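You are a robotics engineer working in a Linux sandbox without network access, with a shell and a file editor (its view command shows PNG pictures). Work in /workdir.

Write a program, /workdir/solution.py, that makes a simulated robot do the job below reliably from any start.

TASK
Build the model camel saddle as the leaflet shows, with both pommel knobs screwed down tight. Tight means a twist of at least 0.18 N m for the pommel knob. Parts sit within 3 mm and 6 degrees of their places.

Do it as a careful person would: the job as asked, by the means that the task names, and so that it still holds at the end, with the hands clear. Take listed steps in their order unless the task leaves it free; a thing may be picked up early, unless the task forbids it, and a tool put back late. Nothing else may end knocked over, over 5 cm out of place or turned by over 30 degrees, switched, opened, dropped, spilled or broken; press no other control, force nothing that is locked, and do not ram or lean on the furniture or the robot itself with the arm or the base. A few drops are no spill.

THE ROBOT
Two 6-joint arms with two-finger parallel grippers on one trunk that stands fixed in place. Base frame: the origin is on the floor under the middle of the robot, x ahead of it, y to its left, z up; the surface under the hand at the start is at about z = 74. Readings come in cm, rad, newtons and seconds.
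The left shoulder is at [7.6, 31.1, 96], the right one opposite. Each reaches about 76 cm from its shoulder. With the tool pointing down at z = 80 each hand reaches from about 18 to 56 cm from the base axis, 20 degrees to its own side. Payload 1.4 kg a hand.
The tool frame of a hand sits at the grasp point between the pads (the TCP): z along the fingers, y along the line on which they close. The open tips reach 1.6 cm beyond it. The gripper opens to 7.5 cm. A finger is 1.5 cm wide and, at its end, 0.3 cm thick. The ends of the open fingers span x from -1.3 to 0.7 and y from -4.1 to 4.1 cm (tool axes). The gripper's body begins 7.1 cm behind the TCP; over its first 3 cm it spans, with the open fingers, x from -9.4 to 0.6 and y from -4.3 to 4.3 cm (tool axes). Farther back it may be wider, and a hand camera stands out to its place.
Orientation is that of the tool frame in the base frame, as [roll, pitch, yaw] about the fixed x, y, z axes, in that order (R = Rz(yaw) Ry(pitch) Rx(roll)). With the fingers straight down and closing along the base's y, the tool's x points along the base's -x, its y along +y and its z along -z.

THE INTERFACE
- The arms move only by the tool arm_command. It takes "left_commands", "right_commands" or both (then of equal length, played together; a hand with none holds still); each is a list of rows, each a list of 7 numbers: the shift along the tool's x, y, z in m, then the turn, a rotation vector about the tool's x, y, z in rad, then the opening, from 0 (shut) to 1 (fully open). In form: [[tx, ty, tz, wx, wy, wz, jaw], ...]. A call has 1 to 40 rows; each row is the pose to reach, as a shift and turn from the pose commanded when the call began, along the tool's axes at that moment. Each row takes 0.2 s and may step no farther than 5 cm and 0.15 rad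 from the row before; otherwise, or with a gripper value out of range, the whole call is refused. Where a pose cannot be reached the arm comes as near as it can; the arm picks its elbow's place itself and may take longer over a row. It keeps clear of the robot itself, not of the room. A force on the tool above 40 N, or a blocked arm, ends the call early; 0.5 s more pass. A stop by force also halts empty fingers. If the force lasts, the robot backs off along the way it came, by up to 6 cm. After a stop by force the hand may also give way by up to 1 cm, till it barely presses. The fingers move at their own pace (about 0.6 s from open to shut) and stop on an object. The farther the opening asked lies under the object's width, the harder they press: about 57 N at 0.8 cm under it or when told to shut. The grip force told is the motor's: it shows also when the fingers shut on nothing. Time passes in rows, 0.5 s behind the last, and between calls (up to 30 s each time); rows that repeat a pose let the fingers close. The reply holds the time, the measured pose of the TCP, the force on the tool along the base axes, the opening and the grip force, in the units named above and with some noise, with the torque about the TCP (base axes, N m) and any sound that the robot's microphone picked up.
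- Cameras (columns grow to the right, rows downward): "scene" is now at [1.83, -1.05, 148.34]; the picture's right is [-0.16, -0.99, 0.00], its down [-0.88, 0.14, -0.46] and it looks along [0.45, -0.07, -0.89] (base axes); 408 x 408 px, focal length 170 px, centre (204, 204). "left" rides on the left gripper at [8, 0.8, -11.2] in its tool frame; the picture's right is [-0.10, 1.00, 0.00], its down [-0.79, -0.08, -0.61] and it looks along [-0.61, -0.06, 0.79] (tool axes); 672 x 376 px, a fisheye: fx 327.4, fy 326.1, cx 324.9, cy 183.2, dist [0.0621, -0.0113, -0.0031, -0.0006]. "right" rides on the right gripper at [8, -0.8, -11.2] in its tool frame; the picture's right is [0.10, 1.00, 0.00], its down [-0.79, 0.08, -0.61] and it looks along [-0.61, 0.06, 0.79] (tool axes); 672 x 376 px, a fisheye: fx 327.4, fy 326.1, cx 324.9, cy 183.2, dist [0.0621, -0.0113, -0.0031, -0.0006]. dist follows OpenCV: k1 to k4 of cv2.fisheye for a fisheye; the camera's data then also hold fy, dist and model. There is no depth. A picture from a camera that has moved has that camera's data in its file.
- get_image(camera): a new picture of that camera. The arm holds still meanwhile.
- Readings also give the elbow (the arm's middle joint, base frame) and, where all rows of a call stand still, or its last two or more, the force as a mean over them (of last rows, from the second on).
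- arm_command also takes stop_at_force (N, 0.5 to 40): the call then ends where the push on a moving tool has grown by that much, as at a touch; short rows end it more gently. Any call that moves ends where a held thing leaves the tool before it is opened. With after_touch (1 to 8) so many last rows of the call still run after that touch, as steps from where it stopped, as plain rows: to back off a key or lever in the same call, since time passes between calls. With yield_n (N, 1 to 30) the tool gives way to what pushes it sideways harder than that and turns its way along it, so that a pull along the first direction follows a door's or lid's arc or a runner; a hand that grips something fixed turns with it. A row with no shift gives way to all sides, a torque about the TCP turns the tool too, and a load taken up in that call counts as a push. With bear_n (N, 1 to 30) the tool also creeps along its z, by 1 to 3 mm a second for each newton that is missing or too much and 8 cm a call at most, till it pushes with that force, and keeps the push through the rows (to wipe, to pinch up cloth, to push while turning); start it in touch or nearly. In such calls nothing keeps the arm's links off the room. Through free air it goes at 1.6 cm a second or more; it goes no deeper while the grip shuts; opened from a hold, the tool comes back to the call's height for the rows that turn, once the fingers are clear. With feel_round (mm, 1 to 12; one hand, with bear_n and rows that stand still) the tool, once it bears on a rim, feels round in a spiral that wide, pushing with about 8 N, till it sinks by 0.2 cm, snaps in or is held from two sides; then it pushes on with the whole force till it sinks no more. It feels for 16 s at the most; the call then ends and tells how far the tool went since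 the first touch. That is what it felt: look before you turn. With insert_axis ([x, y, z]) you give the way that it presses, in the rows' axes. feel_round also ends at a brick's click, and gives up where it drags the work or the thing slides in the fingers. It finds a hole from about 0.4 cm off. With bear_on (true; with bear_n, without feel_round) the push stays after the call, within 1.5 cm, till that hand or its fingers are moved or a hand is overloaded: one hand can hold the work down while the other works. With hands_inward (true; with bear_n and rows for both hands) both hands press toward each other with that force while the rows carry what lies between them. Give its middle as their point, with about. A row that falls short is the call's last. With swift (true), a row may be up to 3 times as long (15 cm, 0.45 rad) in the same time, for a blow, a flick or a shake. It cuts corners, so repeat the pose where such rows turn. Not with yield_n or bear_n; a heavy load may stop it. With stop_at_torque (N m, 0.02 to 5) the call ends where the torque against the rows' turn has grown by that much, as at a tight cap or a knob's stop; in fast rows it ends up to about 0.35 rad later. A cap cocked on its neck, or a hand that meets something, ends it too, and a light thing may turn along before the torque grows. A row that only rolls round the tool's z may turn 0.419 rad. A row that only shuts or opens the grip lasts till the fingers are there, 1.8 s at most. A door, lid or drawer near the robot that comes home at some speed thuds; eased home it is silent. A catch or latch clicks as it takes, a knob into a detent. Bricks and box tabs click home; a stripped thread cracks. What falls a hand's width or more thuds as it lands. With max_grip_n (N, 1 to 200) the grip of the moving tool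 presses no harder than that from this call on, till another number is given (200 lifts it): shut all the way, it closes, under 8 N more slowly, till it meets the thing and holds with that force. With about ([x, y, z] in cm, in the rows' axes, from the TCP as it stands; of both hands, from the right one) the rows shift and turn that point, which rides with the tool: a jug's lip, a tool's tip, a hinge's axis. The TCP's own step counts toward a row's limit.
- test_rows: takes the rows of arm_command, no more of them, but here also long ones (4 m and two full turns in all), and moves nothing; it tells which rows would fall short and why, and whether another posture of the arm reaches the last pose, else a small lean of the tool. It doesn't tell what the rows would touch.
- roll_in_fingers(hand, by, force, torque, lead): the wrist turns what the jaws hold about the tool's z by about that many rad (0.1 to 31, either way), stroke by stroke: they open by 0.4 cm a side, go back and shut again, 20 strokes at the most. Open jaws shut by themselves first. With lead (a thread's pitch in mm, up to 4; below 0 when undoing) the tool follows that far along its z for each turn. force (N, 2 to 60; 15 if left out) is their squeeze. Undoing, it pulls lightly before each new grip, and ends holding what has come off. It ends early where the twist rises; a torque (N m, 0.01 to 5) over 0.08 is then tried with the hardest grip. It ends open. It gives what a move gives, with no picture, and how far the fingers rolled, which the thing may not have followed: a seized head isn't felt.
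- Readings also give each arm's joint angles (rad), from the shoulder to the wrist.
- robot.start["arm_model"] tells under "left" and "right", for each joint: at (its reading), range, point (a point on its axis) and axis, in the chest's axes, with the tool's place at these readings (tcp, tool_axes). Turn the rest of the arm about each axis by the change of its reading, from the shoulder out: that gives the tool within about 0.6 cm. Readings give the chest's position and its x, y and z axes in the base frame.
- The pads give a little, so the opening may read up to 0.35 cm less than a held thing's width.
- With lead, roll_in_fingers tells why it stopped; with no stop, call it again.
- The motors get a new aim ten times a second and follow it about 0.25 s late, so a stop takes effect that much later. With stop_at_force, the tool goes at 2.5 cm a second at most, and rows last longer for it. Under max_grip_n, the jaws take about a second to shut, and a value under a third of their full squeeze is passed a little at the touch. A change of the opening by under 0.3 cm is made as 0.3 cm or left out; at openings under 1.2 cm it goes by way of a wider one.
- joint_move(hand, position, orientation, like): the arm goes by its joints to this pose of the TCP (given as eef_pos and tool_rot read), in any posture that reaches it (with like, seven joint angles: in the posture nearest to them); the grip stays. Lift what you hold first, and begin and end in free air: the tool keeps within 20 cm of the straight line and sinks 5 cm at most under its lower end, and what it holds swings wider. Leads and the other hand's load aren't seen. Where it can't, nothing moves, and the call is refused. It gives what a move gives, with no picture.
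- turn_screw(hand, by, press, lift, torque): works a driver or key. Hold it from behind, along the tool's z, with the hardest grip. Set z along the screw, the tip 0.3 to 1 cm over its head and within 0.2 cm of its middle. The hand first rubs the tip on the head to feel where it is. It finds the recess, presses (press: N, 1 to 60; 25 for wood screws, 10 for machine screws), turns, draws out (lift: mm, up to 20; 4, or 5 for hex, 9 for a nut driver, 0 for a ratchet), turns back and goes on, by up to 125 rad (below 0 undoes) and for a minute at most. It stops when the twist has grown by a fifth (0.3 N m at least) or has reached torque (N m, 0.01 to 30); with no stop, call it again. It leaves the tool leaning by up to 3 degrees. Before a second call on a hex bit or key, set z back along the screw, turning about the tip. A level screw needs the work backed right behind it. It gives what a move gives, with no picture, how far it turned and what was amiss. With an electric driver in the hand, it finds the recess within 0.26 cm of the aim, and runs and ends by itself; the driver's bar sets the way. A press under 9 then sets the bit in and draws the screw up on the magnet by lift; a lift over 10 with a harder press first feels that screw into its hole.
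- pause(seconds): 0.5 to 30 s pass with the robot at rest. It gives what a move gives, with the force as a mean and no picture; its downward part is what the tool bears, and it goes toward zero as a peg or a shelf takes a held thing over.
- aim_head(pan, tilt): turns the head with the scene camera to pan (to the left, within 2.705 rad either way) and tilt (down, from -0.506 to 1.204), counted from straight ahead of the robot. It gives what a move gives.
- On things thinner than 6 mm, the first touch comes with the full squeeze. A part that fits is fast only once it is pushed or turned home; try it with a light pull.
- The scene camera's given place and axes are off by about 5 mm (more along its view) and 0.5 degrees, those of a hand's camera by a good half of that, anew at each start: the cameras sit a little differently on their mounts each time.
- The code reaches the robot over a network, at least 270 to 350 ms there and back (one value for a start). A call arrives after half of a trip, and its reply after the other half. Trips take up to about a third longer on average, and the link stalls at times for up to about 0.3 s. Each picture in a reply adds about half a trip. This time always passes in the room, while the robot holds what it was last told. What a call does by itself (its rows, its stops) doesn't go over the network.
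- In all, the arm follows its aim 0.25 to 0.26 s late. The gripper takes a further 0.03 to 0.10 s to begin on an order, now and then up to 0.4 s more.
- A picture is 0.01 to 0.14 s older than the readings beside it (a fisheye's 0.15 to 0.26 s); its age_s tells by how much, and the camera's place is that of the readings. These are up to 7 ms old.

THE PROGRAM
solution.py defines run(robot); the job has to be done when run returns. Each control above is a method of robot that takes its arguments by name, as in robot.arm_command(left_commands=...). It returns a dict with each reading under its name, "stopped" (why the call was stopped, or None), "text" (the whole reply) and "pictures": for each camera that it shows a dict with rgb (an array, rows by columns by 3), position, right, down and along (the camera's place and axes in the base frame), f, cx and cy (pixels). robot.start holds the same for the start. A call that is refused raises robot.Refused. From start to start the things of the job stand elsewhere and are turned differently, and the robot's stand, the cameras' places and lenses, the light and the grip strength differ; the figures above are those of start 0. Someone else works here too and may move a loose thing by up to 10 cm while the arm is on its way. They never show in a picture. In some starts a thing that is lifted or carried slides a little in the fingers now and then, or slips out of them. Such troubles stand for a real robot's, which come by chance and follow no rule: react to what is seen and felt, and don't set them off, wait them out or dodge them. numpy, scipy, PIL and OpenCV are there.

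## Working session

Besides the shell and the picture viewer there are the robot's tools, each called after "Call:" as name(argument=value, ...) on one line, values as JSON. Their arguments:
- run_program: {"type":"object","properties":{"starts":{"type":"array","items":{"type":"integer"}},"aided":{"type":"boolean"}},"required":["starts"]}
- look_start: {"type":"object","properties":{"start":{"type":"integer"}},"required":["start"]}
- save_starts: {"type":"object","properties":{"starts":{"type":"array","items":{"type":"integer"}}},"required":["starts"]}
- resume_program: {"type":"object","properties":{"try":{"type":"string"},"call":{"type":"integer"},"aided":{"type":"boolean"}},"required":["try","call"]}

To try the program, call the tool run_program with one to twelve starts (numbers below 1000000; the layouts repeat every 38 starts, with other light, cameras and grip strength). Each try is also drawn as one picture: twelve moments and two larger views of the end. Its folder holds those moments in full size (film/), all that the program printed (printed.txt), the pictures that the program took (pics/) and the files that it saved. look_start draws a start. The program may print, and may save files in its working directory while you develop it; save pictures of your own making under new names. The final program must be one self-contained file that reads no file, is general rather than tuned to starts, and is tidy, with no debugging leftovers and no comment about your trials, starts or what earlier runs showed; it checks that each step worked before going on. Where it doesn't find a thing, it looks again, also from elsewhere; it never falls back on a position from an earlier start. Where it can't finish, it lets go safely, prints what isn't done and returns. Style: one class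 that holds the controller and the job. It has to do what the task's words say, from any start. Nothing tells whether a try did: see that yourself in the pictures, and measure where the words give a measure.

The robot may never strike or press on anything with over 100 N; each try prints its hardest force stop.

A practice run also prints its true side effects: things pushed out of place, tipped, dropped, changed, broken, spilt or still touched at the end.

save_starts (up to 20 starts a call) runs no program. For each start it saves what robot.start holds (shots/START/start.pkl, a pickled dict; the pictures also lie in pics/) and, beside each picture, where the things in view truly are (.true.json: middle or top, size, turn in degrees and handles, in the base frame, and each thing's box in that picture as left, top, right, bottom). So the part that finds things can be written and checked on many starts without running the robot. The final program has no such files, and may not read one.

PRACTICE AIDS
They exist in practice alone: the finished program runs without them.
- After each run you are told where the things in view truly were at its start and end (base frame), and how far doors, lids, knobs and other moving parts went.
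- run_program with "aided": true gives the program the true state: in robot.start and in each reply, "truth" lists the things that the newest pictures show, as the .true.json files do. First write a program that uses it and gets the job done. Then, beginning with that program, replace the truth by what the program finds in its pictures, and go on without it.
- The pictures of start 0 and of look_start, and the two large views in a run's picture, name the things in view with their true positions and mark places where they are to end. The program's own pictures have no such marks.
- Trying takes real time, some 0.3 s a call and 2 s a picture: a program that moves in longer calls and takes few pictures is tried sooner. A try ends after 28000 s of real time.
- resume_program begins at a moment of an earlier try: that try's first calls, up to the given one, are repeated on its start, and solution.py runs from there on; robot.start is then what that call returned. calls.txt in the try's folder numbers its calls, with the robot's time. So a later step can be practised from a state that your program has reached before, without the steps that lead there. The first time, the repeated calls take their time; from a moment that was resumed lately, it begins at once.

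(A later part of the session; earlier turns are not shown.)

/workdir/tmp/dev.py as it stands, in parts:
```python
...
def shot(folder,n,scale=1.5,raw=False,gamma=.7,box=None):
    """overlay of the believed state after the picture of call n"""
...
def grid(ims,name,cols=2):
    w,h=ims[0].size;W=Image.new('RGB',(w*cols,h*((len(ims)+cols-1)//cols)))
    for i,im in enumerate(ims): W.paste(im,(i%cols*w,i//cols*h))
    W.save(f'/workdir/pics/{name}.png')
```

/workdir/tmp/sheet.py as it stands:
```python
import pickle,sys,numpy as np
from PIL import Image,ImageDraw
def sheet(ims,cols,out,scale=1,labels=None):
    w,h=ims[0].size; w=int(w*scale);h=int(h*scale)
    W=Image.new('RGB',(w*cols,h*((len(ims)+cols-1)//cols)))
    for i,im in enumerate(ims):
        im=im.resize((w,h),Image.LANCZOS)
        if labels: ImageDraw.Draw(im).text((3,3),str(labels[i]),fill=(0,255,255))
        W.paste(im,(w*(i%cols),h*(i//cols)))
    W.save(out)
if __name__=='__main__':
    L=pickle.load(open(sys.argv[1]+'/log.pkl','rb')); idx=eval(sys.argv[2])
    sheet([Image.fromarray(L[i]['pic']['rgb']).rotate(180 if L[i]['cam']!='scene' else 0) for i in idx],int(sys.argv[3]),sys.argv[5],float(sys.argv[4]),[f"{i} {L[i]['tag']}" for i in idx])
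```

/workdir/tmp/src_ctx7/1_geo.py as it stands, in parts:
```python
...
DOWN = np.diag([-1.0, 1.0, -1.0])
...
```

```bash
cd /workdir && awk -F'[][]' '$2>=221 && $2<=350' runs/030_start438/notes.txt | grep -v match | cut -c1-190 | head -64; cat src/3_parts.py
```

```text
[221]   seat 0.70 dz 0.01
[221] PICK l arch [53. 36.] at [0. 0.] pitch 30 yaw -125 cost 1.6
[235]  down 0 more; miss [-0.05 -0.05 -0.19] [-0.11  0.21 -0.2 ] 
[239]   hold arch 0.67 0.55 n121 c1 [-0.03 -0.08 -0.01 -0.39  0.24  0.78] true-believed [ 0.   -0.01 -0.11] yaw -0.9 tilt 0/0.5
[239]  picked w 1.48 error [ 0.05 -0.26 -0.13  1.8  -0.79 -0.62]
[242]   hold arch 0.57 0.55 n132 c9 [ 0.09  0.16  0.02  0.66 -0.42  3.35] true-believed [-0.09 -0.03 -0.16] yaw 0.5 tilt 1/2.1
[244]   hold arch 0.29 0.26 n133 c2 [ 0.09  0.16  0.02  0.66 -0.42  3.35] true-believed [-0.05  0.04 -0.16] yaw 3.1 tilt 1/0.3
[246]   hold arch 0.30 0.27 n133 c2 [ 0.09  0.16  0.02  0.66 -0.42  3.35] true-believed [-0.09 -0.02 -0.09] yaw 3.1 tilt 1/0.1
[248]   hold arch 0.29 0.26 n131 c3 [ 0.09  0.16  0.02  0.66 -0.42  3.35] true-believed [-0.1  -0.02 -0.13] yaw 2.9 tilt 1/0.6
[250]   hold arch 0.27 0.22 n130 c2 [ 0.09  0.16  0.02  0.66 -0.42  3.35] true-believed [-0.06 -0.04 -0.16] yaw 3.0 tilt 1/0.1
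[252]   hold arch 0.30 0.26 n131 c2 [-0.05 -0.08  0.03 -0.32  0.2   1.38] true-believed [-0.06  0.03 -0.16] yaw 4.9 tilt 1/1.2
[260]  down 4 more; miss [ 0.01  0.03 -0.  ] [-0.01  0.01  0.09] true-believed [-0.23  0.01 -0.27] yaw 4.9 tilt 1/0.0
[262]   hold arch 0.28 0.22 n132 c3 [-0.05 -0.08  0.03 -0.32  0.2   1.38] true-believed [-0.11  0.06 -0.24] yaw 5.3 tilt 1/1.1
[265]   hold arch 0.33 0.28 n132 c4 [ 0.1   0.18  0.06  0.68 -0.5   1.89] true-believed [-0.38 -0.09 -0.37] yaw 5.7 tilt 2/1.3
[267]   hold arch 0.30 0.26 n135 c3 [ 0.08  0.13  0.06  0.58 -0.4   1.85] true-believed [-0.13  0.08 -0.3 ] yaw 4.9 tilt 1/0.5
[269]   hold arch 0.31 0.26 n133 c4 [ 0.1   0.16  0.06  0.62 -0.53  2.02] true-believed [-0.22  0.   -0.34] yaw 4.9 tilt 1/0.3
[271]   hold arch 0.31 0.26 n133 c4 [ 0.1   0.14  0.06  0.56 -0.52  1.94] true-believed [-0.23 -0.05 -0.34] yaw 5.0 tilt 1/0.3
[273]   hold arch 0.28 0.22 n132 c4 [ 0.1   0.14  0.06  0.56 -0.52  1.94] true-believed [-0.3  -0.01 -0.31] yaw 5.0 tilt 1/0.1
[275]   hold arch 0.28 0.22 n132 c4 [ 0.1   0.14  0.06  0.56 -0.52  1.94] true-believed [-0.3  -0.   -0.31] yaw 5.1 tilt 1/0.1
[275]  down 0 more; miss [0.01 0.11 0.03] [-0.03  0.1  -0.05] true-believed [-0.3  -0.   -0.31] yaw 5.1 tilt 1/0.1
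[277]   hold arch 0.25 0.20 n131 c2 [ 0.1   0.14  0.06  0.56 -0.52  1.94] true-believed [-0.2   0.1  -0.36] yaw 5.2 tilt 1/1.3
[280]   hold arch 0.25 0.20 n135 c3 [ 0.1   0.14  0.06  0.56 -0.52  1.94] true-believed [-0.1   0.07 -0.34] yaw 5.6 tilt 2/0.4
[282]   hold arch 0.25 0.21 n132 c2 [ 0.1   0.14  0.06  0.56 -0.52  1.94] true-believed [-0.1   0.05 -0.31] yaw 5.7 tilt 2/0.2
[284]   hold arch 0.26 0.21 n133 c2 [ 0.1   0.14  0.06  0.56 -0.52  1.94] true-believed [-0.24  0.12 -0.3 ] yaw 5.8 tilt 2/0.2
[286]   hold arch 0.26 0.21 n133 c2 [ 0.1   0.14  0.06  0.56 -0.52  1.94] true-believed [-0.24  0.13 -0.29] yaw 5.8 tilt 2/0.3
[288]   hold arch 0.23 0.18 n129 c0 [ 0.1   0.14  0.06  0.56 -0.52  1.94] true-believed [-0.16  0.04 -0.34] yaw 6.0 tilt 2/0.3
[290]   hold arch 0.23 0.18 n131 c1 [ 0.1   0.14  0.06  0.56 -0.52  1.94] true-believed [-0.18  0.11 -0.31] yaw 6.0 tilt 2/0.5
[296]  down 3 more; miss [ 0.05 -0.05  0.05] [-0.08 -0.12  0.17] true-believed [-0.2   0.07 -0.33] yaw 5.8 tilt 2/0.1
[298]   hold arch 0.25 0.20 n130 c1 [ 0.1   0.14  0.06  0.56 -0.52  1.94] true-believed [-0.18  0.08 -0.21] yaw 7.0 tilt 2/0.7
[302]   hold arch 0.25 0.20 n131 c3 [ 0.1   0.14  0.06  0.56 -0.52  1.94] true-believed [-0.26  0.01 -0.33] yaw 6.9 tilt 4/1.3
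[304]   hold arch 0.23 0.18 n131 c0 [ 0.1   0.14  0.06  0.56 -0.52  1.94] true-believed [-0.13  0.1  -0.33] yaw 6.8 tilt 3/0.8
[306]   hold arch 0.25 0.21 n132 c2 [ 0.1   0.14  0.06  0.56 -0.52  1.94] true-believed [ 0.06  0.11 -0.26] yaw 7.0 tilt 2/0.2
[308]   hold arch 0.24 0.19 n130 c2 [ 0.1   0.14  0.06  0.56 -0.52  1.94] true-believed [-0.15  0.09 -0.36] yaw 6.8 tilt 2/0.2
[310]   hold arch 0.25 0.20 n130 c2 [ 0.1   0.14  0.06  0.56 -0.52  1.94] true-believed [-0.15  0.13 -0.3 ] yaw 6.1 tilt 2/0.6
[312]   hold arch 0.23 0.20 n129 c2 [ 0.1   0.14  0.06  0.56 -0.52  1.94] true-believed [-0.18  0.09 -0.35] yaw 7.0 tilt 2/0.4
[320]  down 4 more; miss [ 0.04 -0.05  0.  ] [ 0.11 -0.29 -0.07] true-believed [-0.21  0.07 -0.28] yaw 7.1 tilt 2/0.3
[322]   hold arch 0.24 0.20 n130 c2 [ 0.1   0.14  0.06  0.56 -0.52  1.94] true-believed [-0.13  0.1  -0.24] yaw 7.1 tilt 2/0.9
[326]   hold arch 0.23 0.19 n131 c2 [ 0.1   0.14  0.06  0.56 -0.52  1.94] true-believed [-0.25  0.09 -0.33] yaw 7.0 tilt 3/0.7
[328]   hold arch 0.21 0.18 n132 c1 [ 0.1   0.14  0.06  0.56 -0.52  1.94] true-believed [-0.06  0.13 -0.23] yaw 7.0 tilt 2/0.2
[330]   hold arch 0.23 0.18 n128 c2 [ 0.1   0.14  0.06  0.56 -0.52  1.94] true-believed [-0.17  0.08 -0.33] yaw 7.1 tilt 3/0.4
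[332]   hold arch 0.26 0.20 n131 c2 [ 0.1   0.14  0.06  0.56 -0.52  1.94] true-believed [-0.15  0.07 -0.31] yaw 7.1 tilt 2/0.4
[334]   hold arch 0.22 0.18 n129 c1 [ 0.1   0.14  0.06  0.56 -0.52  1.94] true-believed [-0.13  0.13 -0.28] yaw 6.9 tilt 2/0.2
[336]   hold arch 0.21 0.17 n131 c1 [ 0.1   0.14  0.06  0.56 -0.52  1.94] true-believed [-0.21  0.04 -0.35] yaw 7.0 tilt 2/0.3
[340]  down 2 more; miss [ 0.02 -0.02  0.09] [-0.1   0.08 -0.08] true-believed [-0.17  0.12 -0.26] yaw 7.1 tilt 2/0.1
[342]   hold arch 0.24 0.20 n128 c1 [ 0.1   0.14  0.06  0.56 -0.52  1.94] true-believed [-0.18  0.15 -0.23] yaw 7.1 tilt 1/1.4
[345]   hold* arch 0.34 0.26 n132 c9 [ 0.96  1.42  0.01  4.96 -3.48  2.2 ] true-believed [-0.76 -0.61 -0.5 ] yaw 7.7 tilt 3/5.9
[347]   hold arch 0.35 0.29 n137 c1 [-0.04  0.   -0.    0.01  0.18  0.73] true-believed [-0.44 -0.56 -0.51] yaw 6.8 tilt 3/0.2
[349]   hold arch 0.35 0.29 n137 c1 [-0.05 -0.01 -0.   -0.12  0.19  0.66] true-believed [-0.37 -0.5  -0.47] yaw 6.7 tilt 3/0.5
# ---------------------------------------------------------------- the things


def frame_shape():
    rails = [box([0, 6 * s, 1.2], [24.98, 3.26, 2.4], 0.2) for s in BOTH]
    bars = [box([11 * s, 0, 0.7], [1.85, 10, 1.4], 0.15) for s in BOTH]
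    mortises = [edge for i in BOTH for j in BOTH for x, length, width in ((8.8, 1.38, 1.8), (5.0, 1.74, 1.0))
                for edge in rim_of_hole(rectangle(i * x, j * 6.0, 2.4, length, width))]
    return shape(rails + bars, mortises)


def lattice_shape():
    bars = [box([0, 0, 6.69], [13.58, 1.28, 1.14]), box([0, 0, 1.9], [13.54, 1.28, 0.8])]
    sticks = [rod([3.05 * s - 2.42 * t, 0, 2.35], [3.05 * s + 2.42 * t, 0, 6.17], 0.31) for s in BOTH for t in BOTH]
    return shape(bars + sticks, hidden=[box([5 * s, 0, 0.75], [1.6, 0.9, 1.5]) for s in BOTH])


def arch_shape():
    outlines = ([(4.84, 1.5), (7.16, 1.5), (7.16, 6.73), (4.84, 6.46), (4.84, 5.96)],
                [(4.84, 5.96), (7.16, 6.73), (2.6, 11.28), (0, 11.28), (0, 9.0)])
    legs = [solid([(0.865 * t, s * y, z) for y, z in outline for t in BOTH]) for outline in outlines for s in BOTH]
    post = [lathe([(0.78, 11.2), (0.78, 15.0)]), lathe([(0.3, 14.9), (0.3, 16.35), (0.18, 16.55)])]
    return shape(legs + post, hidden=[box([0, 6 * s, 0.75], [1.3, 1.75, 1.5]) for s in BOTH])


def seat_shape():
    half = [(10.78, 0), (10.78, 1.69), (9.78, 2.69), (8.8, 2.69), (7.8, 2.69), (6.8, 2.69), (6.8, 0)]
    outer = half + [(x, -y) for x, y in half[5:0:-1]]
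    inner = ring(0.93, 0, (8.8, 0), 12)[:, :2]
    ends = [solid([(s * x, y, z) for x, y in (outer[k - 1], outer[k], inner[k - 1], inner[k]) for z in (0, 1.14)])
            for k in range(12) for s in BOTH]
    diamond = np.array([[1, 0, 0], [0, 0.92, 0], [-1, 0, 0], [0, -0.92, 0]])
    pattern = [edge for x in 2.635 * np.arange(-2, 3) for loop in (0.71 * diamond, 1.29 * diamond[::-1])
               for edge in rim_of_hole(loop + [x, 0, 2.7])]
    return shape(ends + [box([0, 0, 0.57], [13.6, 5.38, 1.14]), box([0, 0, 1.65], [13.03, 5.13, 2], 0.45)], pattern)


def grasps(spots, pitches, yaws=(0,), leans=(0,)):
    """(cost, tool on taking, tool when holding) in the thing's axes, for spots (x, y, z, cost) and angles in degrees.

    The pitch is forward, about the closing line. A lean is sideways: the thing follows it once it is lifted.
    """
    return [(spot[3] + abs(pitch) / 100 + (pitch / 50) ** 2 + abs(yaw) / 80 + abs(lean) / 10,
             *(pose(spot[:3], rx(rad(angle)) @ rz(rad(yaw)) @ ry(-rad(pitch)) @ DOWN) for angle in (lean, 0)))
            for spot, pitch, yaw, lean in product(spots, pitches, yaws, leans)]


def kind(name, form, hue, turns=2, holds=(), width=0.0, entry=0.0, rise=0.0):
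    """A kind of thing.

    `hue`: how red and how yellow it is (None for white); `turns`: the count of its poses that look alike;
    `width`: the jaws' opening on it; `entry`: the depth of its fit; `rise`: the height it is fitted from.
    """
    opening = min(width + 2.4, FULL_OPENING)
    turns = np.array([pose(R=rz(2 * np.pi * i / turns)) for i in range(turns)])
    holds = sorted(holds, key=lambda hold: hold[0])
    takes, gives = (np.array([turns @ hold[i] for hold in holds]) for i in (1, 2))
    return Record(name=name, form=form, hue=hue, turns=turns, round=len(turns) > 2, entry=entry, rise=rise,
                  costs=np.array([hold[0] for hold in holds]), takes=takes, gives=gives,
                  awkward=np.zeros(gives.shape[:2]), slots=[],
                  width=width, opening=opening, hand=hand_solids(opening))


FRAME = kind("frame", frame_shape(), (0.27, 0.09), width=3.2,
             holds=grasps([(x, 6 * s, 2.0, abs(x) / 8) for x in (0, -3, 3, -6) for s in BOTH], (-20, 0, 20, 35, 45)))
LATTICE = kind("side lattice", lattice_shape(), (0.22, 0.08), width=1.22, entry=1.5, rise=3.6,
               holds=grasps([(x, 0, 6.7, abs(x + 1.5) / 5) for x in (-1.5, 0, -3.5, -5.3, 2)], range(-20, 61, 10))
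               + grasps([(-1.5, 0, 6.7, 1.2), (-5.3, 0, 6.7, 1.6)], (0, 20, 40), leans=(-22, -15, -8, 8, 15, 22)))
ARCH = kind("arch", arch_shape(), (0.2, 0.3), width=1.56, entry=1.5, rise=3.6,
            holds=grasps([(0, 0, 13.4, 0)], (-15, 0, 15, 30, 45, 55, 63, 70, 77), (0, -30, 30, -55, 55)))
SEAT = kind("seat", seat_shape(), (0.36, -0.04), width=5.3, entry=3.75, rise=6.3,
            holds=grasps([(x, 0, 1.95, abs(x + 3) / 5) for x in (-3, -4.8, -1, 1, 4)], range(-20, 51, 10)))
ROUND_GRASPS = (grasps([(0, 0, 2.3, 0)], (-35, -20, 0, 15, 30, 45, 55)) + grasps([(0, 0, 3.1, 1)], (-20, 0))
                + grasps([(-0.8, 0, 3.0, 1)], (46, 49, 53, 58)))
COLLAR = kind("collar", shape([lathe([(1.05, 0), (1.14, 0.1), (1.16, 2.88), (1.06, 3.0)], np.pi)], spacing=0.2),
              (0.17, 0.47), turns=16, width=2.25, entry=2.5, rise=5.05, holds=ROUND_GRASPS)
KNOB = kind("knob", shape([lathe([(1.13, 0), (1.13, 1.63)]),
                           lathe([(1.55, 1.53), (1.67, 1.8), (1.67, 2.76), (0.99, 3.14)], rad(80))]),
            (0.2, 0.15), turns=16, width=3.3, entry=1.05, rise=3.2, holds=ROUND_GRASPS)
ARCH_RACK = kind("arch rack", shape([box([0, 0, 1.32], [11, 15.92, 2.64], 0.16)]), (0.07, -0.04))
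LATTICE_RACK = kind("lattice rack", shape([box([0, 0, 1.28], [14.94, 9.96, 2.56])]), (0.07, -0.04))
LEAFLET = kind("leaflet", shape([solid([(21.05 * s, y + t, z) for s in BOTH for t in (0, 0.3)
                                        for y, z in ((-9.5, 0.5), (5.25, 26.55))])], spacing=0.7), None, turns=1)
LEAFLET.form.dark = False
UPRIGHT = KNOB.gives[0, 0]
HOOKS = np.array([half_turn @ pose([8.8 * i - 0.15, 3.85 * j, 1.9], DOWN)
                  for half_turn, i, j in product(SEAT.turns, BOTH, BOTH)])

# Costs of fitting, by grasp and turn: a hand that is pitched far or faces outward looks over the frame.
SEAT.awkward += 50 * np.maximum(-SEAT.gives[..., 2, 0] - 0.2, 0) ** 2
ARCH.awkward += 6 * np.maximum(ARCH.gives[..., 0, 2] / ARCH.gives[..., 2, 2] - 0.3, 0)
ARCH.awkward[(ARCH.awkward > 1.3) | (ARCH.gives[..., 2, 2] > -0.5)] = np.inf

# Where parts stand in the axes of what carries them.
RACKS = [(ARCH_RACK, ARCH, [pose([3.2 * s, 0, 1.1]) for s in BOTH]),
         (LATTICE_RACK, LATTICE, [pose([0, 3.0 * s, 1.1]) for s in BOTH])]
KNOB_SEAT = 16.4
LATTICE.slots = [pose([0, 6 * s, 0.9]) for s in BOTH]
ARCH.slots = [half_turn @ pose([-8.8, 0, 0.9]) for half_turn in ARCH.turns]
SEAT.slots = [pose([0, 0, 12.2])]
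COLLAR.slots = [pose([8.8 * s, 0, 13.4]) for s in BOTH]
KNOB.slots = [pose([8.8 * s, 0, KNOB_SEAT]) for s in BOTH]
STEPS = (LATTICE, ARCH, SEAT, COLLAR, KNOB)
```

```bash
cd /workdir && awk -F'[][]' '$2>=233 && $2<=332' runs/030_start449/notes.txt | grep -v match | cut -c1-190 | head -50
```

```text
[233]   seat 0.67 dz 0.01
[233] PICK r arch [42. 26.] at [0. 0.] pitch 55 yaw -30 cost 2.2
[258]  down 4 more; miss [0.03 0.01 0.01] [ 0.03 -0.04 -0.27] 
[262]   hold arch 0.84 0.80 n134 c0 [ 0.1  -0.02  0.01 -0.11 -0.35  0.35] true-believed [ 0.17 -0.07 -0.11] yaw 0.0 tilt 1/0.3
[262]  picked w 1.5 error [ 1.8  -1.52  0.97 -0.68  4.47  2.19]
[265]   hold arch 0.81 0.79 n124 c1 [ 0.07 -0.    0.01 -0.02 -0.17  0.53] true-believed [-0.04 -0.08 -0.16] yaw -1.7 tilt 1/1.4
[267]   hold arch 0.81 0.78 n122 c1 [ 0.08 -0.01  0.01 -0.04 -0.25  0.45] true-believed [ 0.12 -0.13 -0.09] yaw -0.2 tilt 1/0.8
[269]   hold arch 0.82 0.80 n124 c1 [ 0.06 -0.    0.01 -0.   -0.18  0.55] true-believed [ 0.2  -0.11  0.  ] yaw -0.3 tilt 1/0.6
[271]   hold arch 0.80 0.79 n120 c1 [ 0.1  -0.01  0.01 -0.08 -0.36  0.52] true-believed [ 0.14 -0.17 -0.01] yaw -0.1 tilt 0/0.2
[273]   hold arch 0.73 0.66 n127 c1 [ 0.05  0.    0.01  0.01 -0.09  0.5 ] true-believed [ 0.12 -0.16 -0.01] yaw 0.1 tilt 0/0.8
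[275]   hold arch 0.79 0.78 n121 c1 [ 0.09 -0.01  0.02 -0.05 -0.3   0.53] true-believed [ 0.14 -0.13 -0.08] yaw -0.3 tilt 1/0.3
[279]  down 2 more; miss [ 0.12 -0.11  0.14] [ 0.04  0.12 -0.01] true-believed [ 0.   -0.14 -0.02] yaw 0.0 tilt 0/0.1
[281]   hold arch 0.79 0.76 n115 c7 [-0.68  0.46  0.05  1.86  2.88 -0.54] true-believed [-0.18 -0.21  0.01] yaw -0.0 tilt 2/1.3
[284]   hold arch 0.83 0.81 n118 c8 [-0.77  0.49  0.05  2.    3.32 -0.39] true-believed [ 0.01 -0.31 -0.28] yaw 0.1 tilt 1/0.6
[286]   hold arch 0.86 0.83 n118 c8 [-0.76  0.5   0.05  2.05  3.24 -0.44] true-believed [ 0.1  -0.2  -0.02] yaw 0.5 tilt 0/0.1
[288]   hold arch 0.85 0.81 n117 c8 [-0.77  0.5   0.05  2.08  3.29 -0.38] true-believed [ 0.04 -0.18  0.  ] yaw 0.1 tilt 0/0.2
[290]   hold arch 0.84 0.81 n118 c8 [-0.75  0.49  0.05  2.03  3.2  -0.41] true-believed [ 0.18 -0.21 -0.  ] yaw -0.1 tilt 0/0.1
[292]   hold arch 0.83 0.80 n112 c8 [-0.74  0.49  0.06  2.03  3.14 -0.39] true-believed [ 0.13 -0.15 -0.04] yaw -0.2 tilt 0/0.3
[294]   hold arch 0.83 0.80 n113 c8 [-0.74  0.49  0.06  1.98  3.12 -0.33] true-believed [ 0.16 -0.18 -0.01] yaw -0.2 tilt 0/0.1
[294]  down 0 more; miss [-0.03  0.03 -0.07] [ 0.05 -0.03  0.16] true-believed [ 0.16 -0.18 -0.01] yaw -0.2 tilt 0/0.1
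[296]   hold* arch 0.77 0.72 n94 c7 [-1.61  0.97  0.19  3.96  6.76 -0.9 ] true-believed [0.23 0.09 0.05] yaw -1.4 tilt 3/2.1
[299]   hold arch 0.83 0.76 n94 c1 [-0.    0.03 -0.05  0.16  0.1  -0.89] true-believed [ 0.2  -0.02 -0.14] yaw -0.9 tilt 1/0.5
[301]   hold arch 0.90 0.88 n98 c2 [ 0.02  0.03 -0.05  0.19  0.06 -0.85] true-believed [ 0.06 -0.09 -0.  ] yaw -0.4 tilt 0/0.2
[303]   hold arch 0.84 0.78 n99 c1 [ 0.01  0.03 -0.05  0.19  0.08 -0.81] true-believed [ 0.08 -0.02 -0.01] yaw -0.4 tilt 0/0.4
[305]   hold arch 0.89 0.87 n98 c1 [-0.    0.04 -0.04  0.22  0.12 -0.78] true-believed [ 0.2  -0.01  0.04] yaw -0.6 tilt 0/0.1
[307]   hold arch 0.88 0.87 n95 c1 [ 0.01  0.03 -0.04  0.2   0.08 -0.77] true-believed [ 0.13  0.04 -0.02] yaw -0.9 tilt 0/0.2
[309]   hold arch 0.87 0.86 n91 c1 [ 0.01  0.03 -0.04  0.22  0.1  -0.77] true-believed [0.2  0.05 0.04] yaw -1.1 tilt 0/0.2
[309]  down 0 more; miss [-0.03 -0.05 -0.22] [0.06 0.15 0.13] true-believed [0.2  0.05 0.04] yaw -1.1 tilt 0/0.2
[311]   hold* arch 0.83 0.82 n99 c6 [-0.93  0.56  0.04  2.5   4.49 -1.95] true-believed [0.3  0.05 0.07] yaw -2.6 tilt 2/2.8
[314]   hold arch 0.80 0.77 n93 c1 [ 0.05  0.01 -0.03 -0.04 -0.23 -0.65] true-believed [ 0.15 -0.08 -0.19] yaw -2.3 tilt 1/0.1
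[316]   hold arch 0.80 0.79 n96 c0 [-0.02  0.   -0.01  0.05  0.04 -0.25] true-believed [ 0.08  0.06 -0.04] yaw -1.6 tilt 1/0.4
[318]   hold arch 0.81 0.79 n98 c0 [ 0.02  0.   -0.02 -0.01 -0.12 -0.55] true-believed [ 0.06  0.08 -0.01] yaw -1.5 tilt 1/0.2
[320]   hold arch 0.82 0.79 n99 c0 [-0.    0.   -0.01  0.06 -0.03 -0.48] true-believed [ 0.12  0.06 -0.03] yaw -1.5 tilt 0/0.6
[322]   hold arch 0.78 0.75 n97 c0 [-0.02  0.01 -0.    0.02  0.04 -0.36] true-believed [0.14 0.06 0.01] yaw -1.5 tilt 1/0.4
[324]   hold arch 0.81 0.79 n95 c0 [ 0.01  0.   -0.01  0.03 -0.05 -0.68] true-believed [0.27 0.14 0.03] yaw -2.1 tilt 1/0.4
[328]  down 2 more; miss [ 0.01 -0.05  0.08] [ 0.11 -0.4   0.03] true-believed [0.49 0.15 0.04] yaw -2.0 tilt 1/0.4
[330]   hold* arch 0.66 0.51 n82 c4 [-0.89  0.52  0.13  2.39  4.4  -1.06] true-believed [0.1  0.26 0.  ] yaw -8.5 tilt 3/3.1
```

```bash
cd /workdir && cat > tmp/v1.py <<'E'
exec(open('/workdir/tmp/dev.py').read())
F='/workdir/runs/030_start438';G='/workdir/runs/030_start449'
grid([shot(F,n,1.2) for n in (239,242,244,260)]+[shot(G,n,1.2) for n in (279,281)],'a438')
E
python3 tmp/v1.py; awk -F'[][]' '$2>=239 && $2<=250' runs/030_start438/notes.txt | grep  match | cut -c1-190; awk -F'[][]' '$2>=262 && $2<=296' runs/030_start449/notes.txt | grep  match | cut -c1-190
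```

```text
[242]   match l cam [-0.1 -0.4  0.1  0.2  0.1  0.5] frame:0.72/0.65n232d0.1 icerack:0.75/0.71n77d0.0 seat!!:0.28/0.18n96d0.0 knob:0.94/0.92n24d0.0 0.7s
[244]   match l cam [-0.  -0.1 -0.   0.  -0.1  0.1] frame:0.68/0.57n144d0.0 icerack:0.75/0.75n89d0.0 seat!!:0.36/0.25n159d0.0 knob:0.96/0.96n9d0.2 knob:0.95/0.94n29d0.0 0.7s
[246]   match l cam [ 0.  -0.   0.  -0.  -0.1  0. ] frame:0.69/0.59n143d0.0 icerack:0.72/0.63n94d0.0 seat!!:0.34/0.24n157d0.0 knob:0.94/0.91n11d0.0 knob:0.95/0.93n29d0.0 0.1s
[248]   match l cam [ 0.   0.  -0.1  0.1 -0.1 -0. ] frame:0.66/0.49n201d0.1 icerack:0.76/0.71n90d0.0 seat!!:0.43/0.30n189d0.0 knob:0.89/0.86n11d0.0 knob:0.96/0.94n29d0.0 0.2s
[250]   match l cam [ 0.  -0.   0.   0.   0.1  0. ] frame:0.66/0.53n190d0.0 icerack:0.76/0.70n92d0.0 seat!!:0.40/0.26n178d0.0 knob:0.87/0.85n12d0.0 knob:0.95/0.93n29d0.0 0.2s
[265]   match r cam [-0.  -0.5  0.   0.  -0.4 -0.2] frame:0.78/0.70n128d0.2 0.1s
[267]   match r cam [ 0.1 -0.2 -0.1  0.2 -0.2  0.3] frame:0.73/0.71n184d0.0 0.1s
[269]   match r cam [ 0.  -0.  -0.  -0.1 -0.1  0. ] frame:0.72/0.71n207d0.0 0.1s
[271]   match r cam [ 0. -0.  0.  0. -0.  0.] frame:0.71/0.69n228d0.0 icerack:0.76/0.72n45d0.2 0.1s
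[273]   match r cam [-0.  0.  0.  0. -0.  0.] frame:0.69/0.66n225d0.0 icerack:0.78/0.76n55d0.0 0.1s
[275]   match r cam [ 0.  -0.   0.1 -0.1  0.1  0. ] frame:0.68/0.66n223d0.0 icerack:0.77/0.74n50d0.1 0.1s
[277]   match r cam [ 0.   0.   0.1  0.1 -0.  -0. ] frame:0.69/0.67n230d0.1 icerack:0.76/0.75n57d0.0 0.1s
[279]   match r cam [-0. -0. -0.  0. -0.  0.] frame:0.68/0.65n237d0.0 icerack:0.76/0.74n51d0.0 0.1s
[281]   match r cam [ 0.   0.1  0.  -0.1 -0.1 -0. ] frame:0.65/0.63n231d0.0 icerack:0.74/0.69n46d0.1 0.1s
[284]   match r cam [ 0.  0.  0.  0. -0. -0.]  0.1s
[286]   match r cam [-0.1 -0.1 -0.   0.2 -0.1  0.1] frame:0.71/0.68n166d0.1 0.1s
[288]   match r cam [-0.  0. -0. -0.  0.  0.] frame:0.74/0.71n170d0.0 0.1s
[290]   match r cam [-0.  -0.  -0.  -0.1 -0.   0. ] frame:0.69/0.67n185d0.0 0.1s
[292]   match r cam [-0.  -0.  -0.  -0.1  0.  -0. ] frame:0.71/0.68n191d0.0 0.1s
[294]   match r cam [ 0. -0.  0. -0. -0. -0.] frame:0.71/0.68n212d0.0 0.1s
[296]   match r cam [-0.   0.   0.  -0.1  0.  -0.1] frame:0.59/0.56n189d0.0 0.1s
```

View /workdir/pics/a438.png

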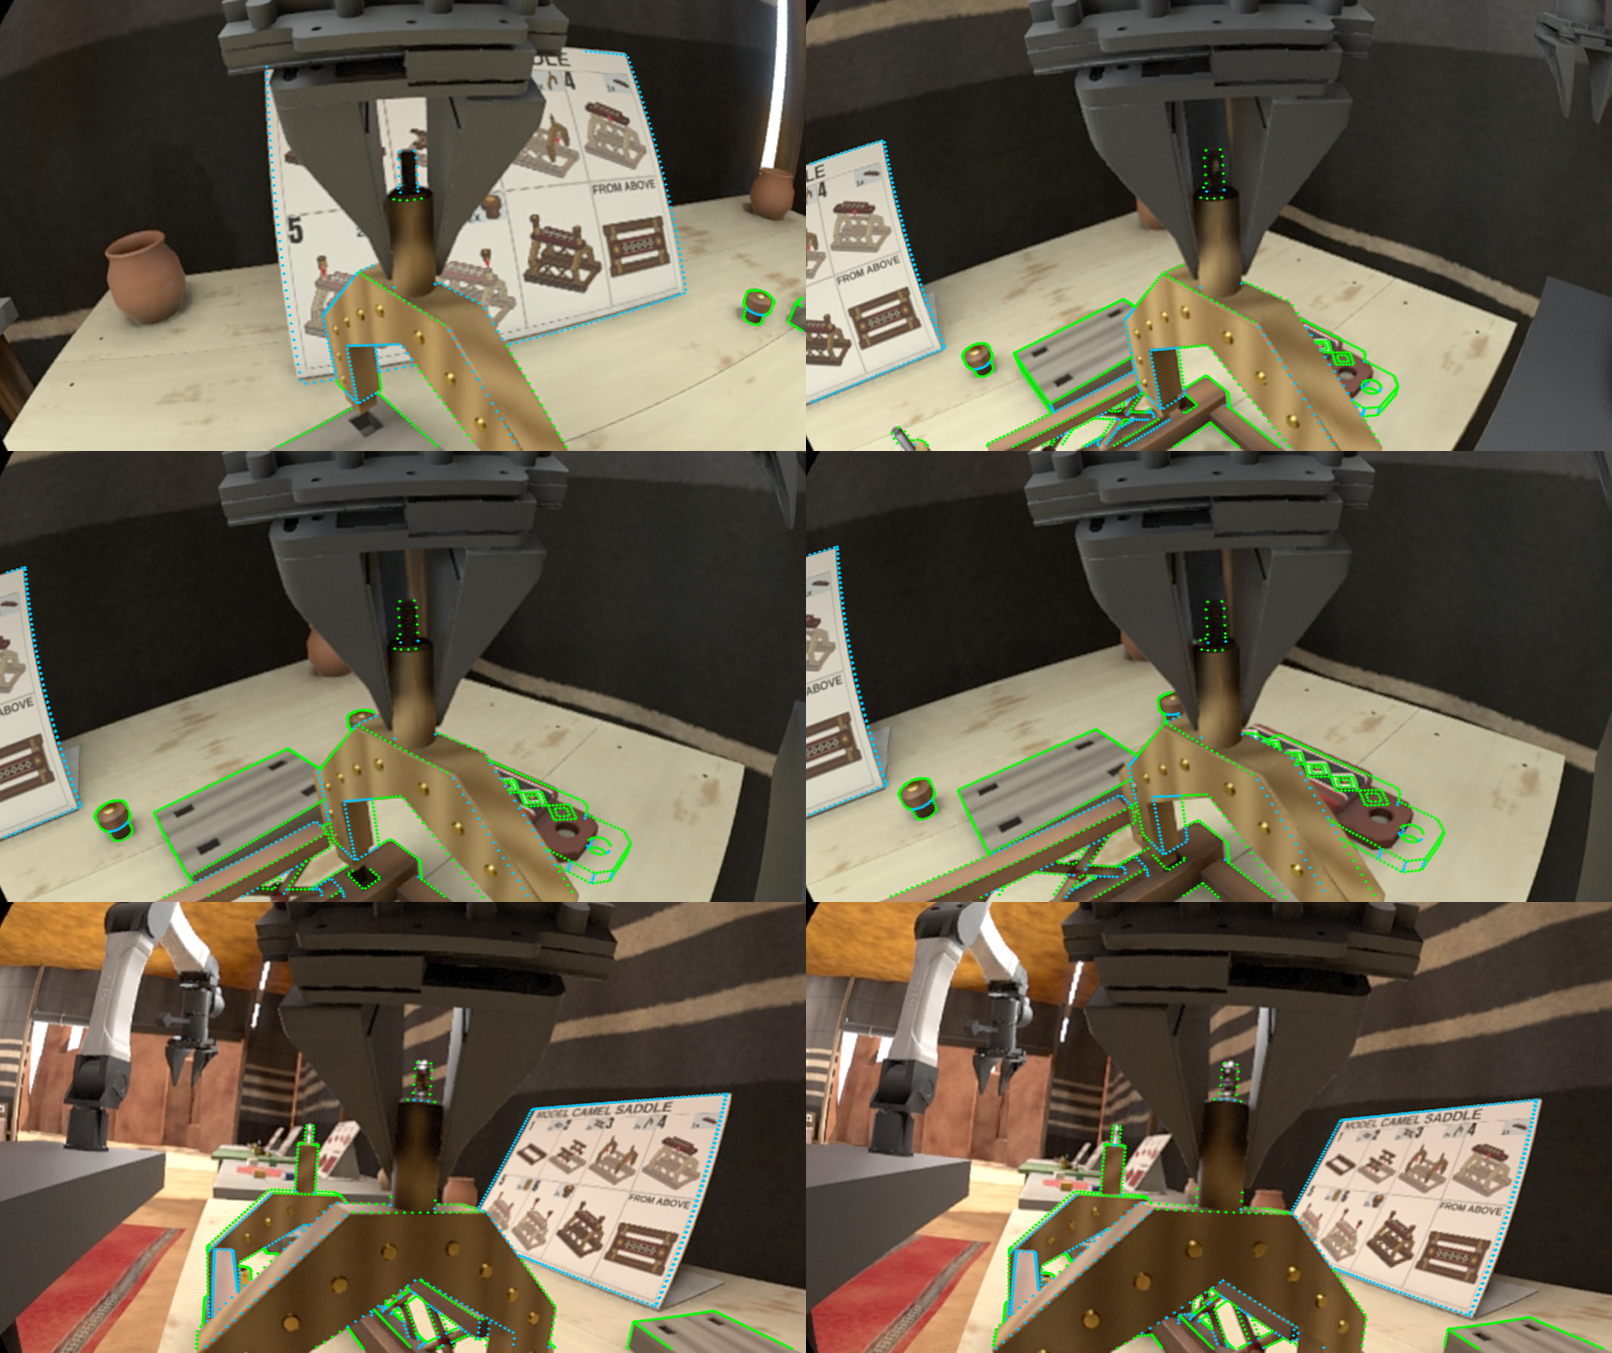

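```bash
cd /workdir && cat > tmp/tries.py <<'E'
import glob,re,collections,sys
R=collections.defaultdict(list)
for f in sorted(glob.glob('runs/'+sys.argv[1]+'/notes.txt')):
    cur=None
    for l in open(f):
        m=re.search(r'PICK (\w) (\w+(?: \w+)?) \[.*pitch (-?\d+) yaw (-?\d+)',l)
        if m:
            y=abs(int(m[4])); y=min(y,180-y)
            cur=[f[5:17].replace('_start',':').split('/')[0],1,''];R[(m[2],int(m[3]),y if m[2]=='arch' else 0)].append(cur)
        elif cur and 'SET DOWN' in l and cur[1]==1: cur[1]=0
        elif cur and 'INSERT tries' in l and cur[1]<9: cur[1]=int(l.split()[3])
        elif cur and 'TROUBLE insert' in l: cur[1]=9
for k in sorted(R):
    v=[c for c in R[k] if c[1]]
    if v: print(k,len(v),[f'{c[0]}x{c[1]}' for c in v if c[1]>1])
E
python3 tmp/tries.py "0[23][0789]_*"; cat src/2_arm.py src/5_fit.py
```

```text
('arch', 0, 0) 25 ['029:432x2']
('arch', 15, 0) 15 []
('arch', 15, 30) 3 ['028:412x2', '029:436x2']
('arch', 15, 55) 2 ['028:412x2']
('arch', 30, 30) 2 []
('arch', 30, 55) 3 ['030:438x9']
('arch', 45, 30) 1 []
('arch', 55, 30) 1 ['030:449x9']
('arch', 63, 30) 1 []
('collar', 0, 0) 32 []
('collar', 15, 0) 9 []
('collar', 20, 0) 3 []
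('collar', 30, 0) 5 []
('collar', 49, 0) 2 []
('frame', 0, 0) 1 []
('frame', 20, 0) 1 []
('knob', 0, 0) 49 []
('seat', 0, 0) 9 ['029:427x2']
('seat', 10, 0) 11 ['030:438x9']
('seat', 20, 0) 3 []
('seat', 21, 0) 5 []
('side lattice', 0, 0) 17 ['030:438x2']
('side lattice', 8, 0) 1 []
('side lattice', 10, 0) 14 ['030:428x4', '030:433x2', '030:443x3']
('side lattice', 15, 0) 1 []
('side lattice', 20, 0) 6 ['029:427x2']
('side lattice', 22, 0) 1 ['027:32x2']
('side lattice', 29, 0) 1 []
('side lattice', 30, 0) 4 []
('side lattice', 40, 0) 3 ['030:439x4']
('side lattice', 50, 0) 1 []
('side lattice', 60, 0) 4 ['029:431x2']
# ---------------------------------------------------------------- the arm

UPPER_ARM, FOREARM, CRANK, WRIST = 26.4, np.hypot(24.5, 6), np.arctan2(6, 24.5), 7.4
HAND = np.array([4.4, 0, 16.63])
LOWEST = np.array([-2.5, -1.536, 0.035, -1.536, -1.536, -2.059])
HIGHEST = np.array([2.5, 2.059, 3.054, 1.536, 1.536, 2.059])
FULL_OPENING = 7.5


def shoulder_of(side):
    return np.array([6.0, 30.0 * side, 96.0])


def links_of(side, joints):
    """The elbow, the two wrist joints and the tool's axes."""
    swing, lift, bend, nod, tilt, roll = joints
    angles = np.array([lift, lift + bend - CRANK, lift + bend + nod])
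    lengths = np.array([UPPER_ARM, FOREARM, WRIST])
    out, up = 2 + np.cumsum(lengths * np.sin(angles)), np.cumsum(lengths * np.cos(angles))
    points = shoulder_of(side) + np.array([out * np.cos(swing), out * np.sin(swing), up]).T
    return points, rz(swing) @ ry(angles[2] - np.pi) @ rx(tilt) @ rz(roll) @ DOWN


def tool_of(side, joints):
    points, R = links_of(side, joints)
    return pose(points[2] + R @ HAND, R)


def joints_of(side, T):
    """Joint angles for one or many tool poses; the elbow is straight where a pose is too far."""
    x, y, z = np.moveaxis(T[..., :3, 3] - T[..., :3, :3] @ HAND - shoulder_of(side), -1, 0)
    swing = np.arctan2(y, x)
    c, s = np.cos(swing)[..., None], np.sin(swing)[..., None]
    first, second, third = np.moveaxis(T[..., :3, :3] @ DOWN, -2, 0)
    first, second = c * first + s * second, c * second - s * first
    lean = np.arctan2(first[..., 2], third[..., 2])
    out, up = np.hypot(x, y) - 2 + WRIST * np.sin(lean), z + WRIST * np.cos(lean)
    elbow = np.arccos(np.clip((out ** 2 + up ** 2 - UPPER_ARM ** 2 - FOREARM ** 2) / (2 * UPPER_ARM * FOREARM), -1, 1))
    lift = np.arctan2(out, up) - np.arctan2(FOREARM * np.sin(elbow), UPPER_ARM + FOREARM * np.cos(elbow))
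    return np.stack([swing, lift, elbow + CRANK, lean + np.pi - lift - elbow - CRANK,
                     -np.arcsin(np.clip(second[..., 2], -1, 1)), np.arctan2(second[..., 0], second[..., 1])], -1)


def slack(joints):
    """How far the joints are from their limits and the elbow from being stretched."""
    return np.minimum(np.minimum(joints - LOWEST, HIGHEST - joints).min(-1), (joints[..., 2] - CRANK - 0.1) / 2)


def finger_shape():
    """One finger, its pad at y = 0."""
    levels = [[(x, y, z) for x in (front, back) for y in (0, thickness)] for z, front, back, thickness in
              ((1.53, 0.63, -0.61, 0.26), (-1.39, 0.82, -2.71, 0.63), (-5.0, 0.88, -5.02, 2.07))]
    form = shape([solid(levels[0] + levels[1], np.pi), solid(levels[1] + levels[2], np.pi)],
                 hidden=[box([-4.25, 1.1, -6.05], [10.3, 2.2, 2.1])], spacing=0.15)
    form.length[form.P[:, 2] < -4.3] = 0
    return form


FINGER = finger_shape()
PALM = box([-4.2, 0, -8.6], [10.8, 9.0, 3.2])
HAND_BODY = [PALM, box([-4.4, 0, -16], [7.4, 7.4, 12]),
             solid([(x, 2.3 * s, z) for s in BOTH
                    for x, z in ((10.6, -14), (10, -11.3), (7.2, -9.4), (-1, -10), (-1, -17))])]
BEAM_FRONT, BEAM_TOP = 16.1, 85.4
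BEAM = shape([box([BEAM_FRONT - 4, 0, BEAM_TOP - 3], [8, 88, 6])]
             + [rod([6, 30 * s, 85], [6, 30 * s, 99], 6.5) for s in BOTH], spacing=0.5)
BEAM_SHADE = shape([box([BEAM_FRONT - 13.5, 0, BEAM_TOP - 2.5], [30, 88, 6])], spacing=5)
HAND_MARKS = np.array([[x, y * s, z] for s in BOTH for x, y, z in
                       ((10.4, 2.3, -11.5), (0.9, 5.95, -5), (0.9, 5.95, -7.1), (-9.4, 5.95, -6), (0.65, 4, 1.5))])


def finger_poses(width):
    return [pose([0, s * width / 2, 0], np.diag([1, s, 1])) for s in BOTH]


def hand_solids(width, load=()):
    """The planes and corners of the hand's solids in the tool's axes; `load` lists the held (shape, pose)."""
    parts = [(piece, T) for piece in FINGER.solids for T in finger_poses(width)]
    parts += [(piece, np.eye(4)) for piece in HAND_BODY] + [(form.hull, T) for form, T in load]
    corners = [apply(T, piece.corners) for piece, T in parts]
    boxes = np.array([(points.min(0), points.max(0)) for points in corners])
    return Record(planes=[piece.planes @ inv(T) for piece, T in parts], corners=np.vstack(corners),
                  boxes=boxes, low=boxes[:, 0].min(0), high=boxes[:, 1].max(0))


def within(points, low, high):
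    """The columns of `points` that lie between the bounds."""
    return points[:, ((points > low[:, None]) & (points < high[:, None])).all(0)]


def clearance(links, tool, hand, cloud, enough):
    """The arm's distance from the cloud and from the table, up to `enough`."""
    R, tip = tool[:3, :3], tool[:3, 3]
    room = min(enough, (hand.corners @ R[2]).min() + tip[2] - TABLE + 0.3)
    local = within(R.T @ cloud.T - (tip @ R)[:, None], hand.low - room, hand.high + room)
    for planes, (low, high) in zip(hand.planes, hand.boxes):
        near = within(local, low - room, high + room)
        if near.size:
            room = min(room, (planes[:, :3] @ near + planes[:, 3:]).max(0).min())
    high = cloud[cloud[:, 2] > links[:, 2].min() - 5 - room]
    for a, b, radius in ((links[0], links[1], 5.0), (links[1], links[2], 4.2)):
        if len(high):
            along = np.clip((high - a) @ (b - a) / ((b - a) @ (b - a)), 0, 1)
            room = min(room, norm(high - a - along[:, None] * (b - a), axis=1).min() - radius)
    return room


def arm_cloud(side, joints, hand):
    """Points on an arm and its hand, for the other arm to keep away from."""
    links, R = links_of(side, joints)
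    spine = np.vstack([np.linspace(links[0], links[1], 9), links[2]])
    skin = (spine[:, None] + 4.5 * np.vstack([np.eye(3), -np.eye(3)])).reshape(-1, 3)
    return np.vstack([skin] + [apply(tool_of(side, joints), np.stack(np.meshgrid(*np.linspace(low, high, 4).T), -1))
                               .reshape(-1, 3) for low, high in hand.boxes])


def joint_path(side, corners, step, turn_step):
    """Joint angles along the straight ways between the corners, in steps of limited length and turn."""
    path = []
    for a, b in zip(corners, corners[1:]):
        poses = [tool_of(side, joints) for joints in np.linspace(a, b, 6)]
        gaps = np.array([gap(A, B) for A, B in zip(poses, poses[1:])]).max(0) * 5
        path += list(np.linspace(a, b, int(max(gaps[0] / step, gaps[1] / turn_step)) + 2)[1:])
    return path
def freedom(*sigmas):
    """Columns that span a body's possible shifts and turns, in its own axes, one sigma each."""
    return np.diag(sigmas)[:, np.array(sigmas) > 0]


def adjoint(T):
    """Carries a small shift and turn from the axes of T to the axes that T is given in."""
    R, p = T[:3, :3], T[:3, 3]
    return np.block([[R, np.cross(p, R.T).T], [np.zeros((3, 3)), R]])


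def fit_edges(view, movers, camera, others=(), reaches=(8, 4, 2), start=0.0):
    """Moves bodies and camera till the bodies' edges lie on those in the picture.

    A mover is (shape, pose, span). A span, like `camera`, turns the common state (one sigma a unit)
    into a shift and turn in the body's own axes. Returns the state, its covariance, the poses,
    and for each mover the amount of edge in view and the amount found, by direction.
    """
    spans = [mover[2] for mover in movers] + [camera]
    origins = [mover[1] for mover in movers] + [view.T]
    state = np.zeros(camera.shape[1]) + start
    view = Record(**vars(view))

    def placed():
        return [T @ twist(span @ state) for T, span in zip(origins, spans)]

    for reach in reaches:
        *poses, view.T = placed()
        bodies = [(mover[0], T) for mover, T in zip(movers, poses)]
        found = {}
        for i, (form, T) in enumerate(bodies):
            edges = visible_edges(view, form, T, bodies[:i] + bodies[i + 1:] + list(others))
            if len(edges.P):
                found[i] = (edges, *edge_candidates(view, edges, reach))
        for width in np.geomspace(reach * 0.6, max(reach * 0.25, 0.7), 4):
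            *poses, view.T = placed()
            H, g = np.eye(len(state)), -state
            hits, amounts = np.zeros((2, len(movers), 2, 2))
            for i, (edges, place, strength) in found.items():
                to_camera = inv(view.T) @ poses[i]
                X = apply(to_camera, edges.P)
                pixels = project(view, X)
                slope = ((project(view, X + 0.01 * np.eye(3)[:, None]) - pixels) * edges.normal).sum(-1).T * 100
                miss = place - ((pixels - edges.pixels) * edges.normal).sum(1, keepdims=True)
                belief = strength * np.exp(-0.5 * (miss / width) ** 2)
                weight = belief / (belief.sum(1, keepdims=True) + 0.15) * edges.weight[:, None] / (2 * width) ** 2
                own = slope @ to_camera[:3, :3]
                J = np.c_[own, np.cross(edges.P, own)] @ spans[i] - np.c_[slope, np.cross(X, slope)] @ camera
                H += J.T @ (J * weight.sum(1, keepdims=True))
                g = g + J.T @ (weight * miss).sum(1)
                facing = edges.normal * np.sqrt(edges.weight)[:, None]
                amounts[i] = facing.T @ facing
                miss /= np.maximum(0.06 * view.focal[0] / norm(X, axis=1, keepdims=True), 1)
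                hits[i] = facing.T @ (facing * (strength * np.exp(-0.5 * miss ** 2)).max(1, keepdims=True))
            state += np.linalg.solve(H, g)
    *poses, eye = placed()
    return Record(state=state, spread=inv(H), cost=state @ state, poses=poses, camera=eye, hits=hits, amounts=amounts,
                  **vars(tally(hits, amounts)))


def tally(hits, amounts):
    """The amount of edge in view and the share of it that was found, in all and in the worst direction."""
    hits, amounts = hits.sum(0), amounts.sum(0) + 1e-6 * np.eye(2)
    return Record(amount=amounts.trace(), share=hits.trace() / amounts.trace(),
                  worst=np.linalg.eigvals(inv(amounts) @ hits).real.min())


def grade_of(fit):
    return fit.share + fit.worst - fit.cost / 120


def fit_one(view, form, T, span, others=(), reaches=(8, 4, 2)):
    """Fits one body while the camera stays."""
    return fit_edges(view, [(form, T, span)], 0 * span, others, reaches)


def scan_edges(view, bodies, shifts, blur, others=()):
    """For each shift of the bodies, how well their outline runs along steps of brightness in the picture."""
    seen = [visible_edges(view, *body, bodies[:i] + bodies[i + 1:] + list(others), most=60)
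            for i, body in enumerate(bodies)]
    points = np.vstack([apply(T, edges.P) for (_, T), edges in zip(bodies, seen)])
    normal, sign, weight = (np.concatenate([getattr(edges, name) for edges in seen])
                            for name in ("normal", "sign", "weight"))
    if not weight.any():
        return np.zeros(len(shifts))
    grey = cv2.GaussianBlur(np.log(view.colours @ GREY + 25), (0, 0), blur)
    slopes = np.dstack(np.gradient(grey)[::-1]) * 2.5 * np.hypot(blur, 0.8)
    pixels = project(view, apply(inv(view.T), points + shifts[:, None]))
    step = (lookup(slopes, pixels) * normal).sum(-1)
    step = np.where(sign > 0, step, 0.6 * np.abs(step))
    return np.where(usable(view, pixels), step / (np.abs(step) + 0.25), 0.15) @ weight / weight.sum()


def search_edges(view, bodies, main, span, turns=(0.0,), others=(), keep=3):
    """The likeliest motions of the bodies within a shift of `span` and the turns about the main one."""
    middle = bodies[main][1][:3, 3]
    per_pixel = norm(view.T[:3, 3] - middle) / view.focal[0]
    step = max(span / 10, 1.2 * per_pixel)
    line = np.arange(-int(span / step), int(span / step) + 1) * step
    shifts = np.array(list(product(line, line))) @ axes_across(UP + unit(view.T[:3, 3] - middle))
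    spins = [pose(middle, rz(angle)) @ pose(-middle) for angle in turns]
    scores = np.array([scan_edges(view, [(form, spin @ T) for form, T in bodies], shifts, 0.6 * step / per_pixel, others)
                       for spin in spins])
    best = []
    for _ in range(keep):
        i, j = np.unravel_index(scores.argmax(), scores.shape)
        best.append(pose(shifts[j]) @ spins[i])
        scores[max(i - 1, 0):i + 2, norm(shifts - shifts[j], axis=1) < 2.5 * step] = -np.inf
    return best


def state_for(view, mover, camera, motion):
    """The smallest state that shows the mover as if it had made the motion."""
    _, T, span = mover
    relative = span - adjoint(inv(T) @ view.T) @ camera
    across = axes_across(apply(inv(T), view.T[:3, 3]))
    rows = np.block([[across, np.zeros((2, 3))], [np.zeros(3), T[2, :3]]])
    return np.linalg.pinv(rows @ relative) @ rows @ untwist(inv(T) @ motion @ T)
```

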